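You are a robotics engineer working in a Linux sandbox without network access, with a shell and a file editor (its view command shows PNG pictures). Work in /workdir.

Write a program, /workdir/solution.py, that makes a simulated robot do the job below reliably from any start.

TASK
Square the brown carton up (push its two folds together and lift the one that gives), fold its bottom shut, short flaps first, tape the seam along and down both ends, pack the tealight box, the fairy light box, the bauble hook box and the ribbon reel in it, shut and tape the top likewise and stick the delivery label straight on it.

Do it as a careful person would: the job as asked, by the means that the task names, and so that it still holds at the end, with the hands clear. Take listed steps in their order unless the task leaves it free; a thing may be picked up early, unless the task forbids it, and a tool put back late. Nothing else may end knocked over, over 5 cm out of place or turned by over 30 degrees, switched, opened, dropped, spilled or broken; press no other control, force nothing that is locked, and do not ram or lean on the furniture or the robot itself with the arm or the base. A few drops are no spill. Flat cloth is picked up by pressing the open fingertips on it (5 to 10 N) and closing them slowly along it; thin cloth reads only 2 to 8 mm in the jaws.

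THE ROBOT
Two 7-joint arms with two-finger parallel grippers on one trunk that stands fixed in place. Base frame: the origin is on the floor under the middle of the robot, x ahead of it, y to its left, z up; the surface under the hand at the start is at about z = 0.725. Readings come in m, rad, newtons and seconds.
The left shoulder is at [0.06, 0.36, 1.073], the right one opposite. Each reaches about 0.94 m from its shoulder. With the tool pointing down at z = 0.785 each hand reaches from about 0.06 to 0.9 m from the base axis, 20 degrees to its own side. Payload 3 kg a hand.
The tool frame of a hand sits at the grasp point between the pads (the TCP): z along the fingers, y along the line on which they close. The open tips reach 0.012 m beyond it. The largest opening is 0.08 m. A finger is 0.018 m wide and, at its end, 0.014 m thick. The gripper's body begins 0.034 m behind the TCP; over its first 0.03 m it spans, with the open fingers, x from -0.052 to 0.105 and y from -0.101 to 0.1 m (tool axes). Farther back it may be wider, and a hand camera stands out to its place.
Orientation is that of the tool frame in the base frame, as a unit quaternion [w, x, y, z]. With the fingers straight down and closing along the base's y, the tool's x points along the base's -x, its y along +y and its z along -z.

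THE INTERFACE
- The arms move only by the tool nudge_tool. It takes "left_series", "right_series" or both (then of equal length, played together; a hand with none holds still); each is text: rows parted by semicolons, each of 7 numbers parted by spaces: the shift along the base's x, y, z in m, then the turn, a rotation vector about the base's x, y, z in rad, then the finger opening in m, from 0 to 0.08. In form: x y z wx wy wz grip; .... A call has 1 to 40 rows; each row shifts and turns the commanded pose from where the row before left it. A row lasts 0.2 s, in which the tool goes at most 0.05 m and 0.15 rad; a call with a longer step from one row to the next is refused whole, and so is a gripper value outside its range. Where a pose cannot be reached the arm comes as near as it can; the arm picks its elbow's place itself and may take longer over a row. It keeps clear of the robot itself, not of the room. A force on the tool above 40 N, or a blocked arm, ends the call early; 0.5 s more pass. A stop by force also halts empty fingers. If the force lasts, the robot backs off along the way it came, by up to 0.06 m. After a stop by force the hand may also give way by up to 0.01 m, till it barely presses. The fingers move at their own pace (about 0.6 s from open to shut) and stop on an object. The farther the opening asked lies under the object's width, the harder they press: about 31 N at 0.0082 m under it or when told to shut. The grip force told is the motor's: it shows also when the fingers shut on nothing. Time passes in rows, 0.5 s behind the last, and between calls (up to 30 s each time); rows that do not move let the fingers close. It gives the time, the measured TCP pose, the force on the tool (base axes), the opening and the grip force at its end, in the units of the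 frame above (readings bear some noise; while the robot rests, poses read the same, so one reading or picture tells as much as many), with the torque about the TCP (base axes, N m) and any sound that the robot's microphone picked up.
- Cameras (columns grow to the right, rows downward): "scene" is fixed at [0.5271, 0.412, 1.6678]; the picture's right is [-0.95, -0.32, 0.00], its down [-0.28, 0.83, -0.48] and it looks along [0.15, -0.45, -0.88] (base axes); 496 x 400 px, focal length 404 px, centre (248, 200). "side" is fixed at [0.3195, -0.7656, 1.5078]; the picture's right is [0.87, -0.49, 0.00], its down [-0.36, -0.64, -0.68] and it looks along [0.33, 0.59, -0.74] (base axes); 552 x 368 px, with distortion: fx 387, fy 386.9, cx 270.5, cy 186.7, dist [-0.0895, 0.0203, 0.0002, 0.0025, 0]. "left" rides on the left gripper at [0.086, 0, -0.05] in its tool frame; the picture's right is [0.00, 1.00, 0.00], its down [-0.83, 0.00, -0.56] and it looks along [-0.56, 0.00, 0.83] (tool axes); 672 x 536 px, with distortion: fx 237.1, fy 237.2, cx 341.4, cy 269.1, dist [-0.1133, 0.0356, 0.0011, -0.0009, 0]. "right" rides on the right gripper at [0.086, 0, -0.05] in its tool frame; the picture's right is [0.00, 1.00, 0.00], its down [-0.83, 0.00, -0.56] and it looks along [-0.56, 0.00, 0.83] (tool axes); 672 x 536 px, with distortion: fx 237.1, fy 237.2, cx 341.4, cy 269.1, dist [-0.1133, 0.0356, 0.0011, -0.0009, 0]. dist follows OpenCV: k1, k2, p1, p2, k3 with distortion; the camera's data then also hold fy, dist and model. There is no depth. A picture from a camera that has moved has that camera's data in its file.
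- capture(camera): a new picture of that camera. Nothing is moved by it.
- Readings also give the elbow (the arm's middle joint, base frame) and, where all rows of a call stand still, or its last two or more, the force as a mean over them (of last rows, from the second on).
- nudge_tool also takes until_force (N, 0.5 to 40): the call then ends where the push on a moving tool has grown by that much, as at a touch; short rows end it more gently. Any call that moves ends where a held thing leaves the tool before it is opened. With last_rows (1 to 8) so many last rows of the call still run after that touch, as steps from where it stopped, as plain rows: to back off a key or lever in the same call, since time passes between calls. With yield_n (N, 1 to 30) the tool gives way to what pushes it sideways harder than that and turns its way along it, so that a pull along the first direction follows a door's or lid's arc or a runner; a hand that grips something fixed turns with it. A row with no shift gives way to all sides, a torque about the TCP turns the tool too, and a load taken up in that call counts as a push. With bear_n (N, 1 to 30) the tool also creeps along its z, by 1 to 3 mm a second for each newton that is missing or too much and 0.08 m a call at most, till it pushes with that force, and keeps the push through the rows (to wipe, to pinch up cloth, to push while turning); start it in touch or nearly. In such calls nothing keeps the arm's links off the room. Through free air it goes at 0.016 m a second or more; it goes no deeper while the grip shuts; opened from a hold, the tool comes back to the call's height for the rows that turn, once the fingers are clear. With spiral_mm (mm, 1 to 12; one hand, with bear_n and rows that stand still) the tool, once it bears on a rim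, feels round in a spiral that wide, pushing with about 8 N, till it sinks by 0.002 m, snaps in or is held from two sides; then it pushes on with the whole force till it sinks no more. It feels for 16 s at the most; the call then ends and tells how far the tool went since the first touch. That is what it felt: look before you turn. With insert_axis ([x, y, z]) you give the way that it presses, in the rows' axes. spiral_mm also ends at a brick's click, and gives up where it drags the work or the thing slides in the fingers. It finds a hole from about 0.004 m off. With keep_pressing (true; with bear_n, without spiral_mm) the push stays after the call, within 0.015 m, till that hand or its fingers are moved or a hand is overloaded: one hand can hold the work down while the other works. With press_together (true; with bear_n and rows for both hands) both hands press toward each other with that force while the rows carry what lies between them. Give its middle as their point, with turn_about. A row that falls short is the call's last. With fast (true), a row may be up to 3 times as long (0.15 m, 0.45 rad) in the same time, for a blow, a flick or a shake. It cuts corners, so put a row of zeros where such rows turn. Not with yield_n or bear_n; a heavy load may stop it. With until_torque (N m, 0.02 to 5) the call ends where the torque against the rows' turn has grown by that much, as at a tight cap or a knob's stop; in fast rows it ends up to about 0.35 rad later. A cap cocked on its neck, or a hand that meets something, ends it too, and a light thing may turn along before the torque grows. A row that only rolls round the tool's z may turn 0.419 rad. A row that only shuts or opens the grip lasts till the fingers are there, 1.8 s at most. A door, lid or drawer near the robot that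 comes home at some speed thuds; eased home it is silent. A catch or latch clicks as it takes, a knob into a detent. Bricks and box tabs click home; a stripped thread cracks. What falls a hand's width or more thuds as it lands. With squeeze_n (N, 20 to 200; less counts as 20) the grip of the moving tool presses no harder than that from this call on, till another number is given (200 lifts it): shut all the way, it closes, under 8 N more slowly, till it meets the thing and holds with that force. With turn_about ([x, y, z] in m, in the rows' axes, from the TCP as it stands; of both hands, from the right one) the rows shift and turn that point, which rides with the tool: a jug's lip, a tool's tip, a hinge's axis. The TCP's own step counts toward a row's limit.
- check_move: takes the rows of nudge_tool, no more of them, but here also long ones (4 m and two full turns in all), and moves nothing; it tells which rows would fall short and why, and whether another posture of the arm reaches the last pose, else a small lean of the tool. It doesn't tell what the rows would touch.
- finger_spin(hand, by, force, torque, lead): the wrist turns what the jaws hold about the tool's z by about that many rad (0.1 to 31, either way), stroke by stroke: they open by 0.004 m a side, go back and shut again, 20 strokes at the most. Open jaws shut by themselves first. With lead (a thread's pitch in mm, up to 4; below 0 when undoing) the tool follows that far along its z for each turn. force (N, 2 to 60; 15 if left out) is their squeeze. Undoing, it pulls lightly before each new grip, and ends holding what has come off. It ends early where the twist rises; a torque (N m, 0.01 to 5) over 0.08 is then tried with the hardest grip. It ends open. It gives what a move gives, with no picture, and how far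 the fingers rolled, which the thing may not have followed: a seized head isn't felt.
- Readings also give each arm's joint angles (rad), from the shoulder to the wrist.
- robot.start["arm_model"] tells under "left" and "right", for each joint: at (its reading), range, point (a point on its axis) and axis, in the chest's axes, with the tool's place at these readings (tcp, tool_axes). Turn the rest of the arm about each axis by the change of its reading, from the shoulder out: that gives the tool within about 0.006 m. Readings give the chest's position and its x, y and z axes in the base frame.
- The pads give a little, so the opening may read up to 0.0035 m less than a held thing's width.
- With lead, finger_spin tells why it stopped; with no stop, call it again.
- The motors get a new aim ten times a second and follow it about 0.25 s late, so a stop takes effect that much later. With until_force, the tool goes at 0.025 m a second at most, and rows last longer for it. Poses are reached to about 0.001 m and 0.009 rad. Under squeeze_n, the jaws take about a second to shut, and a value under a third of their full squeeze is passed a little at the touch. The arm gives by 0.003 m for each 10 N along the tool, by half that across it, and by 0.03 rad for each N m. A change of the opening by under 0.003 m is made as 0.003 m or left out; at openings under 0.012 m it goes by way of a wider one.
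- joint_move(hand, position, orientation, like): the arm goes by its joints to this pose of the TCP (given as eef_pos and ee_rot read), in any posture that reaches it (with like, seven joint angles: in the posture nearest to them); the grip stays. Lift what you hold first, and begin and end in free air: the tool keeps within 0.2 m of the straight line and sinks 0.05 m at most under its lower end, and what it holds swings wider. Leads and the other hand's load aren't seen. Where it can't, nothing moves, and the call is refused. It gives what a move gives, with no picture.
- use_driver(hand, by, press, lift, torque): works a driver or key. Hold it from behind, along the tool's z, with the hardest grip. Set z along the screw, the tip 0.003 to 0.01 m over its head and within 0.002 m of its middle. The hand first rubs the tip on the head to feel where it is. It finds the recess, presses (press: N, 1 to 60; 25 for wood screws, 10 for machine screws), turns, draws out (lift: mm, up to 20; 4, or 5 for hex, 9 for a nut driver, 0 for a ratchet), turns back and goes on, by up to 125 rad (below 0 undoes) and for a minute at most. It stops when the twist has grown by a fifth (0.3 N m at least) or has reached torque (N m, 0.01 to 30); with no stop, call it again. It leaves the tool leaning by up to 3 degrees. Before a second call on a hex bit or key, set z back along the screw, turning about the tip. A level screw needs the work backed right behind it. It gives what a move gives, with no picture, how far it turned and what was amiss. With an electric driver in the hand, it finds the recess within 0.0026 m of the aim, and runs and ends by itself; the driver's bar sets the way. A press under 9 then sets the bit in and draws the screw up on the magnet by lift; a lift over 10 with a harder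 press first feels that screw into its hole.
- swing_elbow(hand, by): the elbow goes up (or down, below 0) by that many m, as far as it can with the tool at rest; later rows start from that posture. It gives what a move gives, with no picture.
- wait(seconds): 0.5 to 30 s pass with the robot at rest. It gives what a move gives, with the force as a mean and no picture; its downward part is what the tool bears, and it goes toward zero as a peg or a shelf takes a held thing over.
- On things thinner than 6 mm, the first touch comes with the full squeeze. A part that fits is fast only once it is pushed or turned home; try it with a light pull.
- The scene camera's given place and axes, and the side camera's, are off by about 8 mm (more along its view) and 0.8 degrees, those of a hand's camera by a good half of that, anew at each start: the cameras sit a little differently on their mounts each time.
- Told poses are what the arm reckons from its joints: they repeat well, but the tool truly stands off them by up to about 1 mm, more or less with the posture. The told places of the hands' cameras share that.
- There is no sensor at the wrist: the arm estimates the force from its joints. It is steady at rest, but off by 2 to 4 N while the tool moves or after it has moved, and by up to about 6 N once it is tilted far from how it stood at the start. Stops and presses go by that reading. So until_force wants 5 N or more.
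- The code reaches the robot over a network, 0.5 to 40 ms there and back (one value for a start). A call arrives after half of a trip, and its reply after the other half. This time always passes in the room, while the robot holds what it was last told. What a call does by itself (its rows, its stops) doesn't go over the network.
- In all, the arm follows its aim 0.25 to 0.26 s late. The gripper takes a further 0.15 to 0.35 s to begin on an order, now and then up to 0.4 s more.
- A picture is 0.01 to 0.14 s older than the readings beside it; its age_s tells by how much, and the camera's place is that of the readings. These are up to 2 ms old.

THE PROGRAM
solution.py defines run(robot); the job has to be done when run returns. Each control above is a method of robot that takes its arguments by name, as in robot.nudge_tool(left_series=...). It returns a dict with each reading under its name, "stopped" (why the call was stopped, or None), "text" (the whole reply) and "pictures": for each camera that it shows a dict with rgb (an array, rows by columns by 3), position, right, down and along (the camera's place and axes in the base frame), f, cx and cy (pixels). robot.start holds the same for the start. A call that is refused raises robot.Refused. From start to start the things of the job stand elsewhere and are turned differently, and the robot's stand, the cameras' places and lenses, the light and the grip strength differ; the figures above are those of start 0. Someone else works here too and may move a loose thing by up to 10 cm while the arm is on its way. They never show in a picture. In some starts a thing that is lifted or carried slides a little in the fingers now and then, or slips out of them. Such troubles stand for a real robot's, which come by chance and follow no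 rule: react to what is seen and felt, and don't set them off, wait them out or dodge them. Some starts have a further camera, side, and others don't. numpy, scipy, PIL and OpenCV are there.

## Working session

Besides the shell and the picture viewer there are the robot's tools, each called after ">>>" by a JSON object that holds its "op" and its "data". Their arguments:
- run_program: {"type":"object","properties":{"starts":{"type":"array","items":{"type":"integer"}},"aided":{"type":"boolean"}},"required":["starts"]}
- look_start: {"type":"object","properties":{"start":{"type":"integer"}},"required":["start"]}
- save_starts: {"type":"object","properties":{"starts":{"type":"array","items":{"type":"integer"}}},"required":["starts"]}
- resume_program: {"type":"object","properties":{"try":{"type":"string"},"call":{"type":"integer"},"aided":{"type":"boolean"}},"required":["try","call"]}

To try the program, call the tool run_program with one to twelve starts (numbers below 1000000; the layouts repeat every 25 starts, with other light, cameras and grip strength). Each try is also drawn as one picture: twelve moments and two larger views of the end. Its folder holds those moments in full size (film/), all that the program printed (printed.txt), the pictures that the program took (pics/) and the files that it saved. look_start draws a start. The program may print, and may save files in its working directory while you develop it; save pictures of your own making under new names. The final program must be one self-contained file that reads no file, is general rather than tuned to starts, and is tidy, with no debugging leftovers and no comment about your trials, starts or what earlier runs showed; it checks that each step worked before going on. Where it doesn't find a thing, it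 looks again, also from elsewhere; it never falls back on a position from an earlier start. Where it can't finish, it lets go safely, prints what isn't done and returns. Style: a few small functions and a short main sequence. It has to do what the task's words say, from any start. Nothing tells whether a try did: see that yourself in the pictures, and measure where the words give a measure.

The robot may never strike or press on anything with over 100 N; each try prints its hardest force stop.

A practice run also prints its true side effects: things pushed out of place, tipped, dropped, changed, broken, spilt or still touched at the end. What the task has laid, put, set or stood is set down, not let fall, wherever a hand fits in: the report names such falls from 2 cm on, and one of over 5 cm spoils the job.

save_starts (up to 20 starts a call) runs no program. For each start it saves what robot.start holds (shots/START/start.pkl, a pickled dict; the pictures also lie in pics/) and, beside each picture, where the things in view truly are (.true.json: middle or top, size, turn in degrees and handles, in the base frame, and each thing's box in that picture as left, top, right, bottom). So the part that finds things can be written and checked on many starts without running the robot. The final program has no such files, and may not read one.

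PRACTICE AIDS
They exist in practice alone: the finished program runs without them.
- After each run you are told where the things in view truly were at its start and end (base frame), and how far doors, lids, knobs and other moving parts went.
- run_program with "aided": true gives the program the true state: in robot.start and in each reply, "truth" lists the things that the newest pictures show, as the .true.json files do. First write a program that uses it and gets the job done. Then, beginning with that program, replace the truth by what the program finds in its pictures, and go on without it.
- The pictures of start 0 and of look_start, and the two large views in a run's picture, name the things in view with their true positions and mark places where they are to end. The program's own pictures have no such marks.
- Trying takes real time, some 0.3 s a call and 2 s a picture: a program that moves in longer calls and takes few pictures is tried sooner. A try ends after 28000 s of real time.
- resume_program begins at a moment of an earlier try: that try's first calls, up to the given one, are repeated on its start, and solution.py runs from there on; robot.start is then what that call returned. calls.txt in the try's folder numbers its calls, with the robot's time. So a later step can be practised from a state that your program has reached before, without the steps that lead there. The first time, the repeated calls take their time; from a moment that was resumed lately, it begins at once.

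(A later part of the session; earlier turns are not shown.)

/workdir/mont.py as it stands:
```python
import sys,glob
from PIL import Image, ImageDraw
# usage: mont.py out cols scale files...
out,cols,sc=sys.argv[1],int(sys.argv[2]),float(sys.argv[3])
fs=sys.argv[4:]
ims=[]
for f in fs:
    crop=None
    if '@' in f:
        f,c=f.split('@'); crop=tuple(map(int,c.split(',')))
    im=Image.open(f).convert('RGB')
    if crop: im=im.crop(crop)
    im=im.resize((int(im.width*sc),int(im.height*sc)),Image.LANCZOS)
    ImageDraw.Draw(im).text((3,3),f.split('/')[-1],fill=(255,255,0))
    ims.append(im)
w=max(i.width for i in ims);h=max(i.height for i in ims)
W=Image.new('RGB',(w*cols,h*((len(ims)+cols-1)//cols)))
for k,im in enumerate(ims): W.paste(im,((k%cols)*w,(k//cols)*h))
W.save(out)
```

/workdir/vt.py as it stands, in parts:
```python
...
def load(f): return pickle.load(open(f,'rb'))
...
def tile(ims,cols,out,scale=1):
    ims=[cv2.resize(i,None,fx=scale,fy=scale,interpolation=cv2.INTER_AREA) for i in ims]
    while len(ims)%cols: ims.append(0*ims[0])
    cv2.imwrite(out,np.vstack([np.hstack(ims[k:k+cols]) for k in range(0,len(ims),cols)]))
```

```bash
cd /workdir; ls runs/056_start103/film runs/056_start103/pics | head -30; python3 - <<'EOF'
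import glob,pickle,cv2,numpy as np
from vt import tile
ims=[]
for s in (103,124,134):
    fs=[f for f in sorted(glob.glob(f'runs/056_start{s}/look*survey*')) if 'right' in pickle.load(open(f,'rb'))['pics']]
    n=4 if s==124 else 7
    for f in (fs[-n+3],fs[-n+1]): ims.append(pickle.load(open(f,'rb'))['pics']['right']['rgb'][...,::-1])
tile(ims,2,'/tmp/m.png',.9)
EOF
```

```text
runs/056_start103/film:
00_0s.png
01_34s.png
02_73s.png
03_98s.png
04_141s.png
05_202s.png
06_263s.png
07_367s.png
08_456s.png
09_569s.png
10_792s.png
11_865s.png

runs/056_start103/pics:
000_left.json
000_left.png
000_right.json
000_right.png
000_scene.json
000_scene.png
000_side.json
000_side.png
002_left.json
002_left.png
003_right.json
003_right.png
006_left.json
006_left.png
007_right.json
```

View /tmp/m.png

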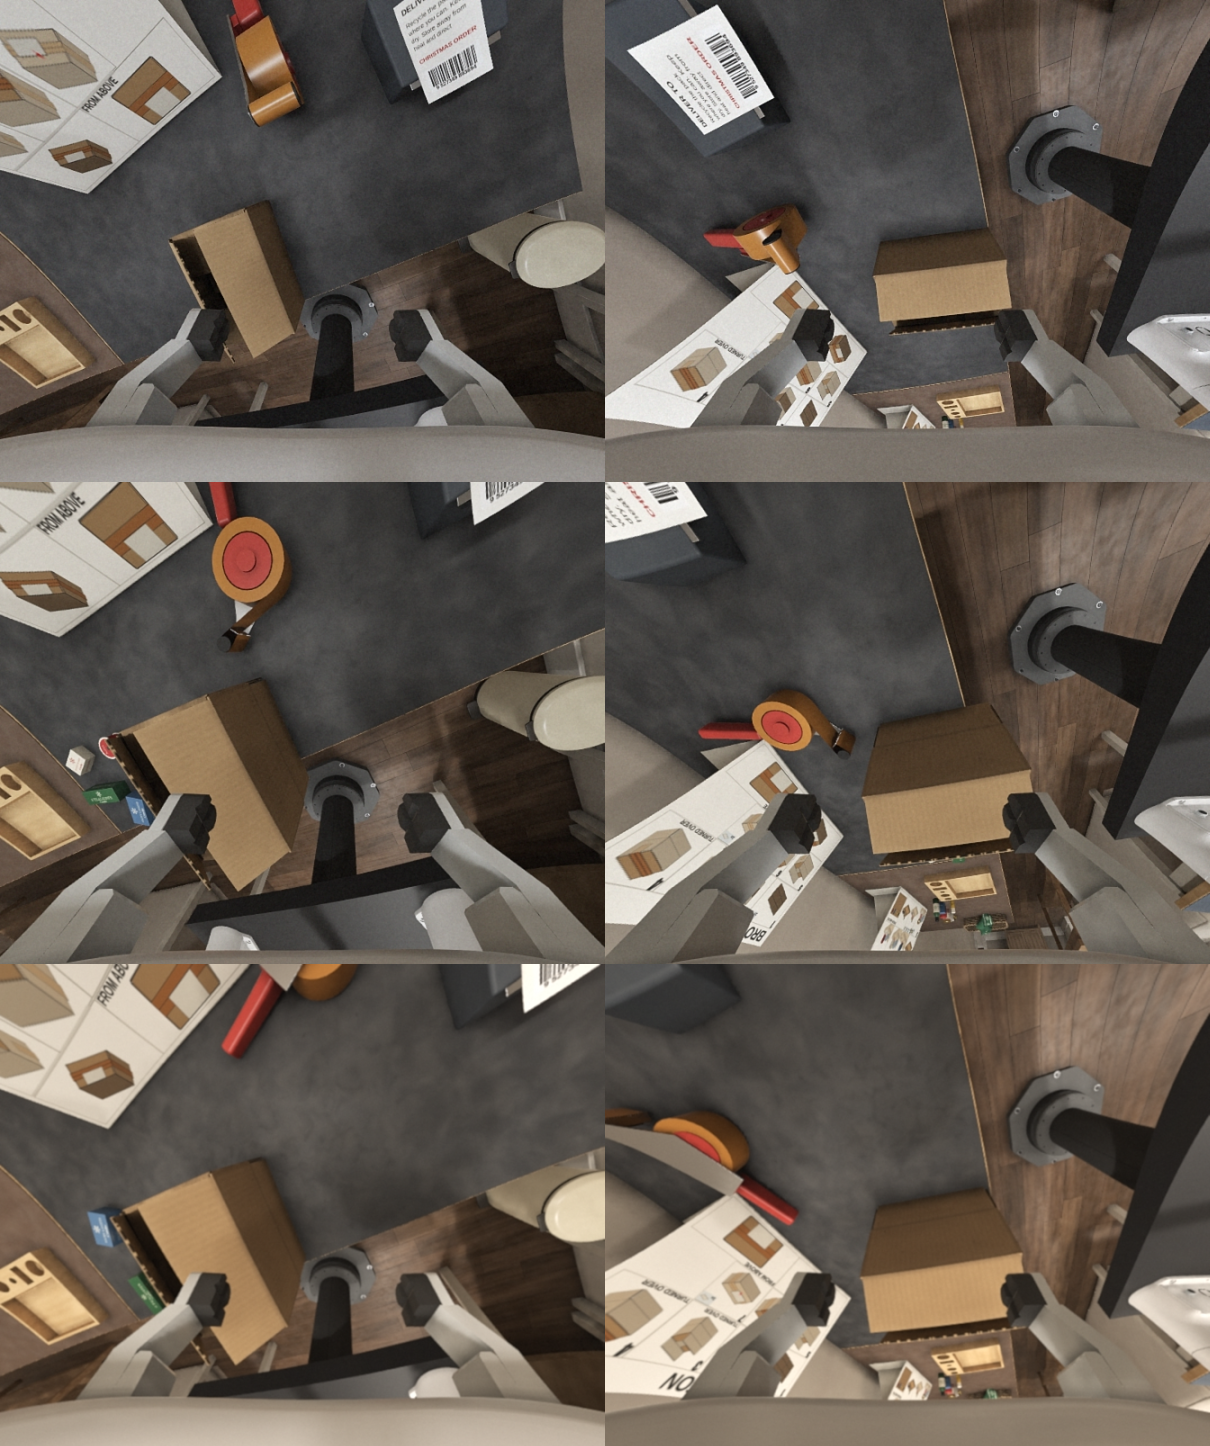

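```bash
cd /workdir; cat > /tmp/g1.py <<'EOF'
import sys; sys.path.insert(0,'/workdir')
from vt import *
import geo
ims=[]
for s,c in ((103,(0.95,-0.352,0.77)),(134,(0.96,-0.45,0.76))):
    fs=sorted(glob.glob(f'/workdir/runs/056_start{s}/look*survey*'))[-14:]; L=[]
    for f in fs:
        for cam,p in load(f)['pics'].items():
            d=np.array(c)-p['position']; A=np.c_[p['right'],p['down'],p['along']]; q=d@A
            if q[2]<0.05: continue
            u,v=q[0]/q[2]*p['f']*.93+p['cx'],q[1]/q[2]*p['f']*.93+p['cy']
            if 0<u<672 and 0<v<400:
                w=int(p['f']*0.2/q[2]); im=cv2.copyMakeBorder(p['rgb'],w,w,w,w,0)[int(v):int(v)+2*w,int(u):int(u)+2*w]
                L.append((np.linalg.norm(d),cv2.resize(im[...,::-1],(300,300),interpolation=cv2.INTER_CUBIC)))
    L=[i for _,i in sorted(L,key=lambda t:t[0])][:4]
    while len(L)<4: L.append(0*L[0])
    ims+=L
tile(ims,4,'/tmp/m.png')
EOF
python3 /tmp/g1.py; python3 mont.py /tmp/m2.png 2 1.0 runs/056_start103/film/11_865s.png runs/056_start134/film/11*.png
```

```text
(no output)
```

View /tmp/m.png

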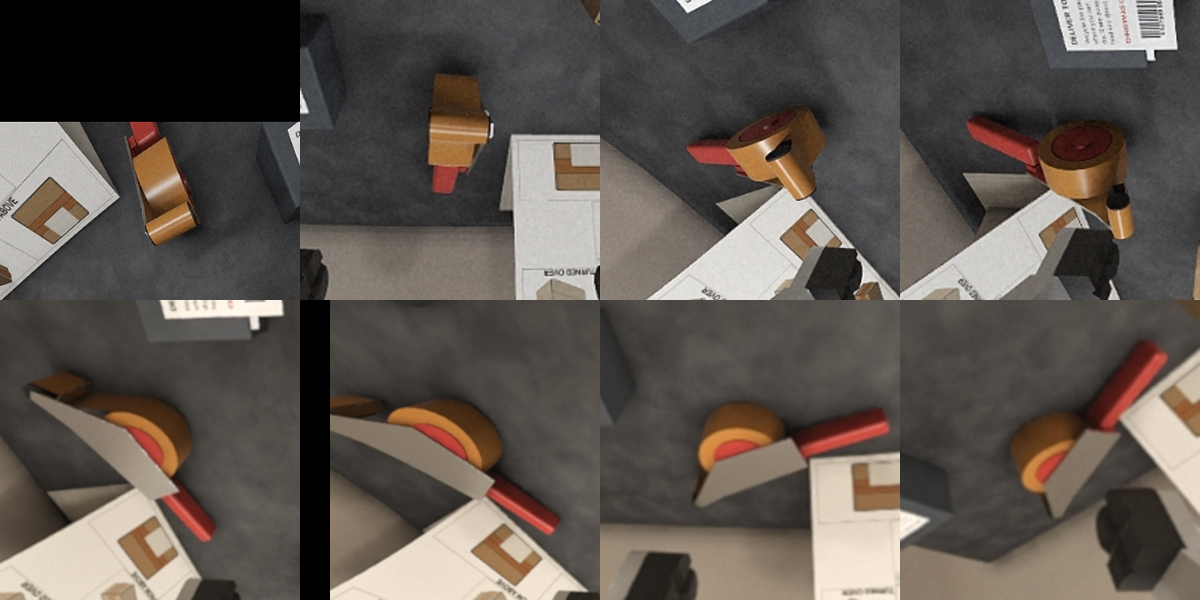

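View /tmp/m2.png

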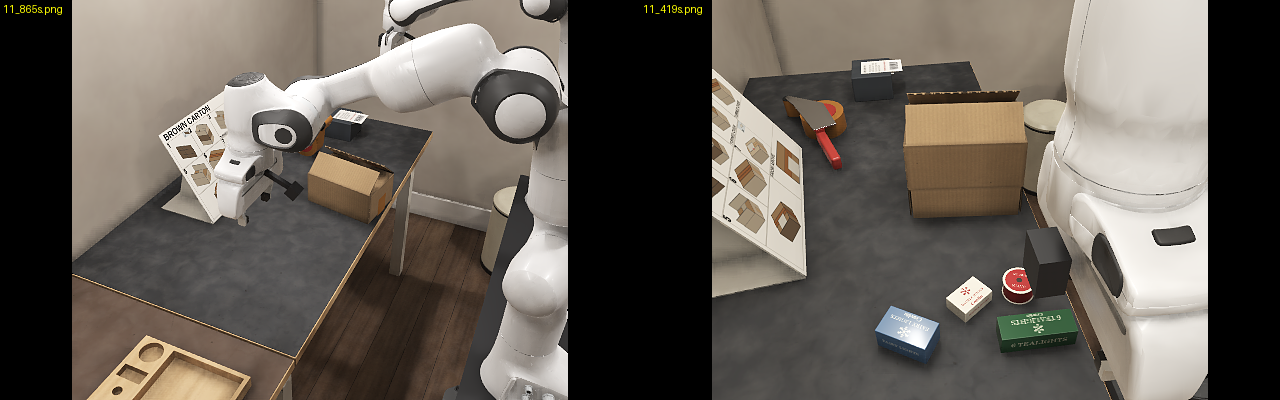

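```bash
cd /workdir; wc -l src/*.py; cat mk.sh
```

```text
  223 src/1_core.py
  132 src/2_shapes.py
  351 src/3_sight.py
  746 src/4_steps.py
   73 src/5_main.py
   43 src/6_dev.py
 1568 total
#!/bin/bash
# mk.sh final | dev [run:stage,run:stage...|- [stop]]
cd /workdir
if [ "$1" = final ]; then cat src/[1-5]_*.py | grep -v '#D$' | python3 -c "import sys; print(sys.stdin.read().rstrip())" > solution.py; else cat src/[1-6]_*.py > solution.py; fi
python3 - "$@" <<'P'
import sys,base64,pickle,glob
a=sys.argv[1:]; s=open('/workdir/solution.py').read()
if len(a)>1 and a[1]!='-':
    L=[]
    for item in a[1].split(','):
        r,k=item.split(':'); r=r.replace('_','_start')
        f=glob.glob(f'/workdir/runs/{r}{"" if "_" in r else "*"}/stage{int(k):02d}.pkl')[0]; b=open(f,'rb').read(); L.append(base64.b64encode(b)); print('resume',f.split('/')[-2],'call',pickle.loads(b)['calls'])
    s=s.replace('RESUME = None','RESUME = '+repr(L))
if len(a)>2: s=s.replace('STOP = None','STOP = '+a[2])
open('/workdir/solution.py','w').write(s)
P
python3 -m py_compile solution.py && wc -l solution.py
```

```bash
cd /workdir; cat src/1_core.py src/2_shapes.py
```

```text
"""Square a flat carton up, tape its bottom, pack four goods in it, tape its top and label it.

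Lengths are in metres and angles in degrees. A spot is (x, y, yaw) on the table; the steps give their
poses in the frame of the spot at which the hand cameras have just seen the thing.
"""
import itertools
from collections import namedtuple
from contextlib import suppress

import cv2
import numpy as np
from scipy.spatial.transform import Rotation

X, Y, Z = np.eye(3)
DOWN = np.diag([-1.0, 1.0, -1.0])
SIDE = {'left': 1, 'right': -1}
TABLE = 0.725
TIP = 0.012                      # fingertips beyond the grasp point
FINGER = 0.009                   # half the width of a finger
SHOULDER = np.array([0.06, 0.36, 1.073])
WORK = np.array([0.646, -0.14, -7.0])    # where both hands reach all round the carton
EASY_POSTURE = [0, 0, 0, 2.1, 0, 1, 0]

Pose = namedtuple('Pose', 'p R grip')


class Trouble(Exception):
    """A move or a step did not go as planned."""


def require(condition, complaint):
    if not condition:
        raise Trouble(complaint)


# ---------------------------------------------------------------- geometry

def vec(*values):
    return np.array(values, float)


def sin(angle):
    return np.sin(np.radians(angle))


def cos(angle):
    return np.cos(np.radians(angle))


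def rot(axis, angle):
    return cv2.Rodrigues(np.radians(angle) * np.asarray(axis, float))[0]


def wrap(angle, period=360):
    return (angle + period / 2) % period - period / 2


def aim(yaw, lean=0, toward=0):
    """Fingers down and turned by yaw, the wrist leaning toward the given compass direction."""
    return rot(rot(Z, toward) @ Y, lean) @ rot(Z, yaw) @ DOWN


def tip(point, R, grip=None):
    """The pose that has its fingertips at the point."""
    return Pose(np.asarray(point, float) - TIP * R[:, 2], R, grip)


def shifted(pose, by, grip=None):
    return Pose(pose.p + by, pose.R, pose.grip if grip is None else grip)


def at(spot, points):
    """Points given in the frame of a spot, in the base frame."""
    return np.asarray(points) @ rot(Z, spot[2]).T + vec(spot[0], spot[1], 0)


def seen_from(spot, points):
    """Points given in the base frame, in the frame of a spot."""
    return (np.asarray(points) - vec(spot[0], spot[1], 0)) @ rot(Z, spot[2])


def placed(spot, pose):
    return Pose(at(spot, pose.p), rot(Z, spot[2]) @ pose.R, pose.grip)


def apart(spot, other):
    """How far two spots differ, a turn counting as its arc at 0.1 m."""
    return np.hypot(*(spot[:2] - other[:2])) + 0.1 * abs(np.radians(wrap(spot[2] - other[2])))


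def swing_and_twist(hand, R):
    """Split an orientation into a lean from straight down and a roll within the wrist's range."""
    axis = np.cross(-Z, R[:, 2])
    lean = np.degrees(np.arctan2(np.linalg.norm(axis), -R[2, 2]))
    swing = axis * lean / max(np.linalg.norm(axis), 1e-9)
    rest = rot(swing, -1) @ R @ DOWN
    middle = SIDE[hand] * (-60 + 0.75 * lean)
    return np.r_[swing, middle + wrap(np.degrees(np.arctan2(rest[1, 0], rest[0, 0])) - middle)]


def between(hand, start, end, count):
    """Evenly spaced poses from start to end that never roll the wrist past its stop."""
    first, last = swing_and_twist(hand, start.R), swing_and_twist(hand, end.R)
    for share in np.linspace(0, 1, count + 1)[1:]:
        turn = first + share * (last - first)
        yield Pose(start.p + share * (end.p - start.p), rot(turn[:3], 1) @ aim(turn[3]), end.grip)


# ---------------------------------------------------------------- moving

class Arms:
    """Plays lists of poses on one arm or on both together."""

    def __init__(self, robot):
        self.robot = robot
        self.readings = robot.start
        self.held = {}           # for a hand: what it holds, and its pose in that thing's frame
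        self.heard = '' #D
        self.goal = {hand: self.pose(hand)._replace(grip=0.08) for hand in SIDE}

    def pose(self, hand):
        w, x, y, z = self.readings[hand + '_ee_rot']
        return Pose(np.array(self.readings[hand + '_eef_pos']), Rotation.from_quat([x, y, z, w]).as_matrix(), None)

    def force(self, hand):
        return np.array(self.readings[hand + '_ft_force'])

    def width(self, hand):
        return self.readings[hand + '_width']

    def note(self, reply):
        self.readings = reply
        self.heard += ' '.join(line for line in reply['text'].split('\n') if 'heard' in line) #D

    def wait(self, seconds):
        self.note(self.robot.wait(seconds=seconds))

    def paths(self, ways, step, turn):
        """Cut the ways into rows of the same number, from the present goals on; a hand that holds a thing stays shut."""
        paths = {hand: [self.goal[hand]] for hand in ways}
        for ends in itertools.zip_longest(*ways.values()):
            legs, count = {}, 1
            for hand, end in zip(ways, ends):
                start = paths[hand][-1]
                end = end or start
                if end.grip is None or hand in self.held:
                    end = end._replace(grip=start.grip)
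                change = swing_and_twist(hand, end.R) - swing_and_twist(hand, start.R)
                angle = np.linalg.norm(change[:3]) + abs(change[3])
                count = max(count, np.linalg.norm(end.p - start.p) / step, angle / turn)
                legs[hand] = (start, end)
            for hand, leg in legs.items():
                paths[hand] += between(hand, *leg, int(np.ceil(count - 1e-6)))
        return paths

    @staticmethod
    def series(paths):
        def row(a, b):
            turn = Rotation.from_matrix(b.R @ a.R.T).as_rotvec()
            return ' '.join(f'{value:.6f}' for value in (*(b.p.round(4) - a.p.round(4)), *turn, np.clip(b.grip, 0, 0.08)))
        return {hand + '_series': '; '.join(map(row, path, path[1:])) for hand, path in paths.items()}

    def move(self, spot=(0, 0, 0), left=(), right=(), step=0.045, turn=8, **options):
        """Follow the poses, given in the frame of the spot. Returns whether a touch ended the move."""
        ways = {hand: [placed(spot, pose) for pose in way] for hand, way in zip(SIDE, (left, right)) if way}
        paths = self.paths(ways, step, turn)
        for first in range(0, len(next(iter(paths.values()))) - 1, 40):
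            part = {hand: path[first:first + 41] for hand, path in paths.items()}
            self.note(self.robot.nudge_tool(**self.series(part), **options))
            reply = self.readings
            fault = reply['stopped'] or next((l for l in reply['text'].split('\n') if 'out of reach' in l), None)
            for hand, path in part.items():
                strayed = fault or 'bear_n' in options
                self.goal[hand] = self.pose(hand)._replace(grip=path[-1].grip) if strayed else path[-1]
            if fault and 'until_force' in options and 'as much as was asked' in fault:
                return True
            if fault and 'left the tool' in fault:
                self.held.clear()
            require(not fault, fault)
        return False

    def shift(self, hand, by, grip=None, **options):
        return self.move(**{hand: [shifted(self.goal[hand], by, grip)]}, **options)

    def hold(self, hand, name, grasp, squeeze):
        self.shift(hand, 0 * Z, 0, squeeze_n=squeeze)
        self.held[hand] = (name, grasp)

    def let_go(self, hand, opening):
        self.held.pop(hand, None)
        self.shift(hand, 0 * Z, opening)

    def route(self, hand, end, height):
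        """Up to the height, across, and down to the end."""
        start = self.goal[hand]
        return [shifted(start, max(0, height - start.p[2]) * Z), shifted(end, max(0, height - end.p[2]) * Z), end]

    def travel(self, spot=(0, 0, 0), height=1.06, turn=8, **ends):
        self.move(turn=turn, **{hand: self.route(hand, placed(spot, end), height) for hand, end in ends.items()})
        self.settle(*ends)

    def settle(self, *hands):
        """Take over the measured pose of hands in free air, so that the rows' small errors do not add up."""
        for hand in hands:
            self.goal[hand] = self.pose(hand)._replace(grip=self.goal[hand].grip)

    def tangled(self, hand, limit=1.6):
        """Whether the shoulder has flipped into its mirrored posture, in which the elbow gets in the way."""
        angles = self.readings[hand + '_joint angles']
        return max(abs(angles[0]), abs(angles[2]), abs(angles[4])) > limit

    def untangle(self, hand, pose):
        """Go by the joints to the pose, in the plain posture."""
        x, y, z, w = Rotation.from_matrix(pose.R).as_quat()
        self.note(self.robot.joint_move(hand=hand, position=list(map(float, pose.p)), like=EASY_POSTURE,
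                                        orientation=list(map(float, (w, x, y, z)))))
        self.settle(hand)

    def reaches(self, hand, way):
        paths = self.paths({hand: way}, step=0.25, turn=30)
        return 'every row is in reach' in self.robot.check_move(**self.series(paths))['text']


# ---------------------------------------------------------------- shapes
# A shape is a list of prisms, and a prism is an array of its two end polygons.

CARD = 0.0035
LENGTH, WIDTH, HEIGHT, FLAP = 0.22, 0.15, 0.102, 0.0755     # from crease to crease
STEP = 0.004                     # the short flaps' creases lie this much nearer to the middle
FOLD = (LENGTH + WIDTH) / 2      # from the middle of the flat carton to either fold
GOODS = {'tealight box': (0.118, 0.042, 0.036), 'fairy light box': (0.085, 0.05, 0.04),
         'bauble hook box': (0.065, 0.045, 0.025), 'ribbon reel': (0.056, 0.056, 0.03)}
LABEL = (0.114, 0.076)
FEEDER = TABLE + 0.075
HANDLE = vec(-0.0774, -0.0254, TABLE + 0.029)                # where the tape gun is gripped, from its roll's middle
ROLLER = vec(0.1044, -0.0596, TABLE + 0.029)
ROLLER_RADIUS = 0.012

# The squared carton turns about its cross axis by quarters; each stance has its own middle height.
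FLAT, ON_END, BOTTOM_UP, ON_OTHER_END, UPRIGHT = range(5)
MIDDLE = TABLE + vec(CARD, LENGTH / 2 + CARD, HEIGHT / 2 + FLAP, LENGTH / 2 + CARD, (HEIGHT + CARD) / 2)
OUTWARD = (-X, X, Y, -Y)         # near, far, left and right wall
SHORT, LONG = slice(1, 3), slice(3, 5)    # the flaps in a form
SPLAYED = vec(0, -46, -46, -55, -55)

# The hand as boxes in the tool frame: body, cable block, camera, camera stalk and wrist.
HAND = [((-0.02, -0.102, -0.06), (0.02, 0.102, -0.034)), ((-0.031, -0.102, -0.125), (0.031, 0.102, -0.06)),
        ((-0.052, -0.015, -0.08), (0, 0.015, -0.045)), ((0.068, -0.013, -0.075), (0.105, 0.013, -0.04)),
        ((0, -0.013, -0.085), (0.105, 0.013, -0.06)), ((-0.055, -0.055, -0.3), (0.055, 0.055, -0.1))]


def slab(corner, a, b, c):
    ring = corner + np.array([0 * a, a, a + b, b])
    return np.array([ring, ring + c])


def block(x, y, z):
    """A box between the given limits."""
    return slab(vec(x[0], y[0], z[0]), (x[1] - x[0]) * X, (y[1] - y[0]) * Y, (z[1] - z[0]) * Z)


def drum(x, y, radius, z):
    angles = np.arange(0, 360, 18)
    return np.array([np.c_[x + radius * cos(angles), y + radius * sin(angles), 0 * angles + level] for level in z])


def flat_shape():
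    long, short = HEIGHT / 2 + FLAP, HEIGHT / 2 + FLAP - STEP
    return [block((-long, long), (FOLD - LENGTH, FOLD), (TABLE, TABLE + CARD)),
            block((-long, long), (-FOLD, LENGTH - FOLD), (TABLE + 0.009, TABLE + 0.0125)),
            block((-short, short), (-FOLD, FOLD), (TABLE + 0.003, TABLE + 0.0085))]


def carton_shape(stance, form):
    """The squared carton. Its form is its shear and the angles of the flaps at the end that is (or will next be) up."""
    shear, lower = form[0], 90 if stance >= ON_OTHER_END else 0
    shape = []
    for out, upper in zip(OUTWARD, form[1:]):
        is_long = abs(out[1])
        along = np.cross(Z, out) * (LENGTH if is_long else WIDTH)
        corner = out * (WIDTH if is_long else LENGTH) / 2 - along / 2
        half = HEIGHT / 2 - (0 if is_long else STEP)
        shape.append(slab(corner - half * Z, along, 2 * half * Z, CARD * out))
        for up, angle in ((Z, upper), (-Z, lower)):
            flap, face = up * cos(angle) - out * sin(angle), out * cos(angle) + up * sin(angle)
            shape.append(slab(corner + half * up + CARD / 2 * (out - face), along, FLAP * flap, CARD * face))
    skew = np.array([[cos(shear), 0, 0], [sin(shear), 1, 0], [0, 0, 1]])
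    if stance in (BOTTOM_UP, UPRIGHT):
        return [prism @ skew + MIDDLE[stance] * Z for prism in shape]
    return [prism @ (rot(Y, -90) @ skew).T + (TABLE + CARD + LENGTH / 2 * cos(shear)) * Z for prism in shape]


def good_shape(name):
    length, width, height = GOODS[name]
    if length == width:
        return [drum(0, 0, width / 2, (TABLE, TABLE + height))]
    return [block((-length / 2, length / 2), (-width / 2, width / 2), (TABLE, TABLE + height))]


def gun_shape():
    return [block((-0.1874, -0.0644), (-0.0364, -0.0144), (TABLE + 0.014, TABLE + 0.044)),
            drum(0, 0, 0.0528, (TABLE + 0.005, TABLE + 0.053)),
            block((0.036, 0.117), (-0.071, -0.018), (TABLE, TABLE + 0.058))]


def label_shape():
    return [block((-LABEL[0] / 2, LABEL[0] / 2), (-LABEL[1] / 2, LABEL[1] / 2), (FEEDER - 0.0002, FEEDER))]


def cloud(shape, spacing=0.012):
    """Points all over the shape's side faces and its two ends."""
    points = []
    for prism in shape:
        axis = prism.mean(axis=1, keepdims=True).repeat(prism.shape[1], axis=1)
        for inner, outer in ((prism[0], prism[1]), (axis[0], prism[0]), (axis[1], prism[1])):
            for a, b, c, d in zip(inner, outer, np.roll(inner, 1, 0), np.roll(outer, 1, 0)):
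                u = np.linspace(0, 1, 2 + int(np.linalg.norm(b - a) / spacing))[:, None, None]
                v = np.linspace(0, 1, 2 + int(np.linalg.norm(d - b) / spacing))[None, :, None]
                points.append(((a + u * (b - a)) * (1 - v) + (c + u * (d - c)) * v).reshape(-1, 3))
    return np.unique(np.concatenate(points).round(3), axis=0)


def gap(points, boxes):
    """The least distance from the points to the boxes; negative where one is inside."""
    beyond = [np.maximum(low - points, points - high) for low, high in np.array(boxes)]
    return min((np.linalg.norm(np.maximum(d, 0), axis=1) + np.minimum(d.max(axis=1), 0)).min() for d in beyond)


def wrist(hand, pose):
    """The middle of the wrist, and the way from there to the shoulder."""
    middle = pose.p - 0.21 * pose.R[:, 2]
    return middle, SHOULDER * (1, SIDE[hand], 1) - middle


def hand_gap(hand, pose, points):
    """How near the hand and the joint behind it come to the points or to the table."""
    middle, back = wrist(hand, pose)
    back -= (back @ pose.R[:, 2]) * pose.R[:, 2]
    joint = np.linalg.norm(points - middle - 0.088 * back / np.linalg.norm(back), axis=1).min() - 0.085
    outer = pose.grip / 2 + 0.014
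    fingers = [((-FINGER, -outer, -0.01), (FINGER, outer, TIP)), ((-0.011, -outer - 0.012, -0.034), (0.011, outer + 0.012, -0.01))]
    lowest = pose.p[2] + (np.array(HAND) * pose.R[2]).min(axis=1).sum(axis=1).min()
    return min(gap((points - pose.p) @ pose.R, HAND + fingers), joint, lowest - TABLE - 0.004)


def hand_shape(pose, opening):
    """What the hand's body and fingers hide from a camera."""
    shape = [block(*zip(*box)) for box in HAND[:2]]
    for side in (1, -1):
        inner = side * opening / 2
        shape.append(block((-0.01, 0.01), (inner, inner + side * 0.016), (-0.012, TIP + 0.001)))
        shape.append(slab(vec(-0.012, inner, -0.006), 0.024 * X, side * 0.018 * Y, vec(0, side * 0.012, -0.034)))
    return [prism @ pose.R.T + pose.p for prism in shape]
```

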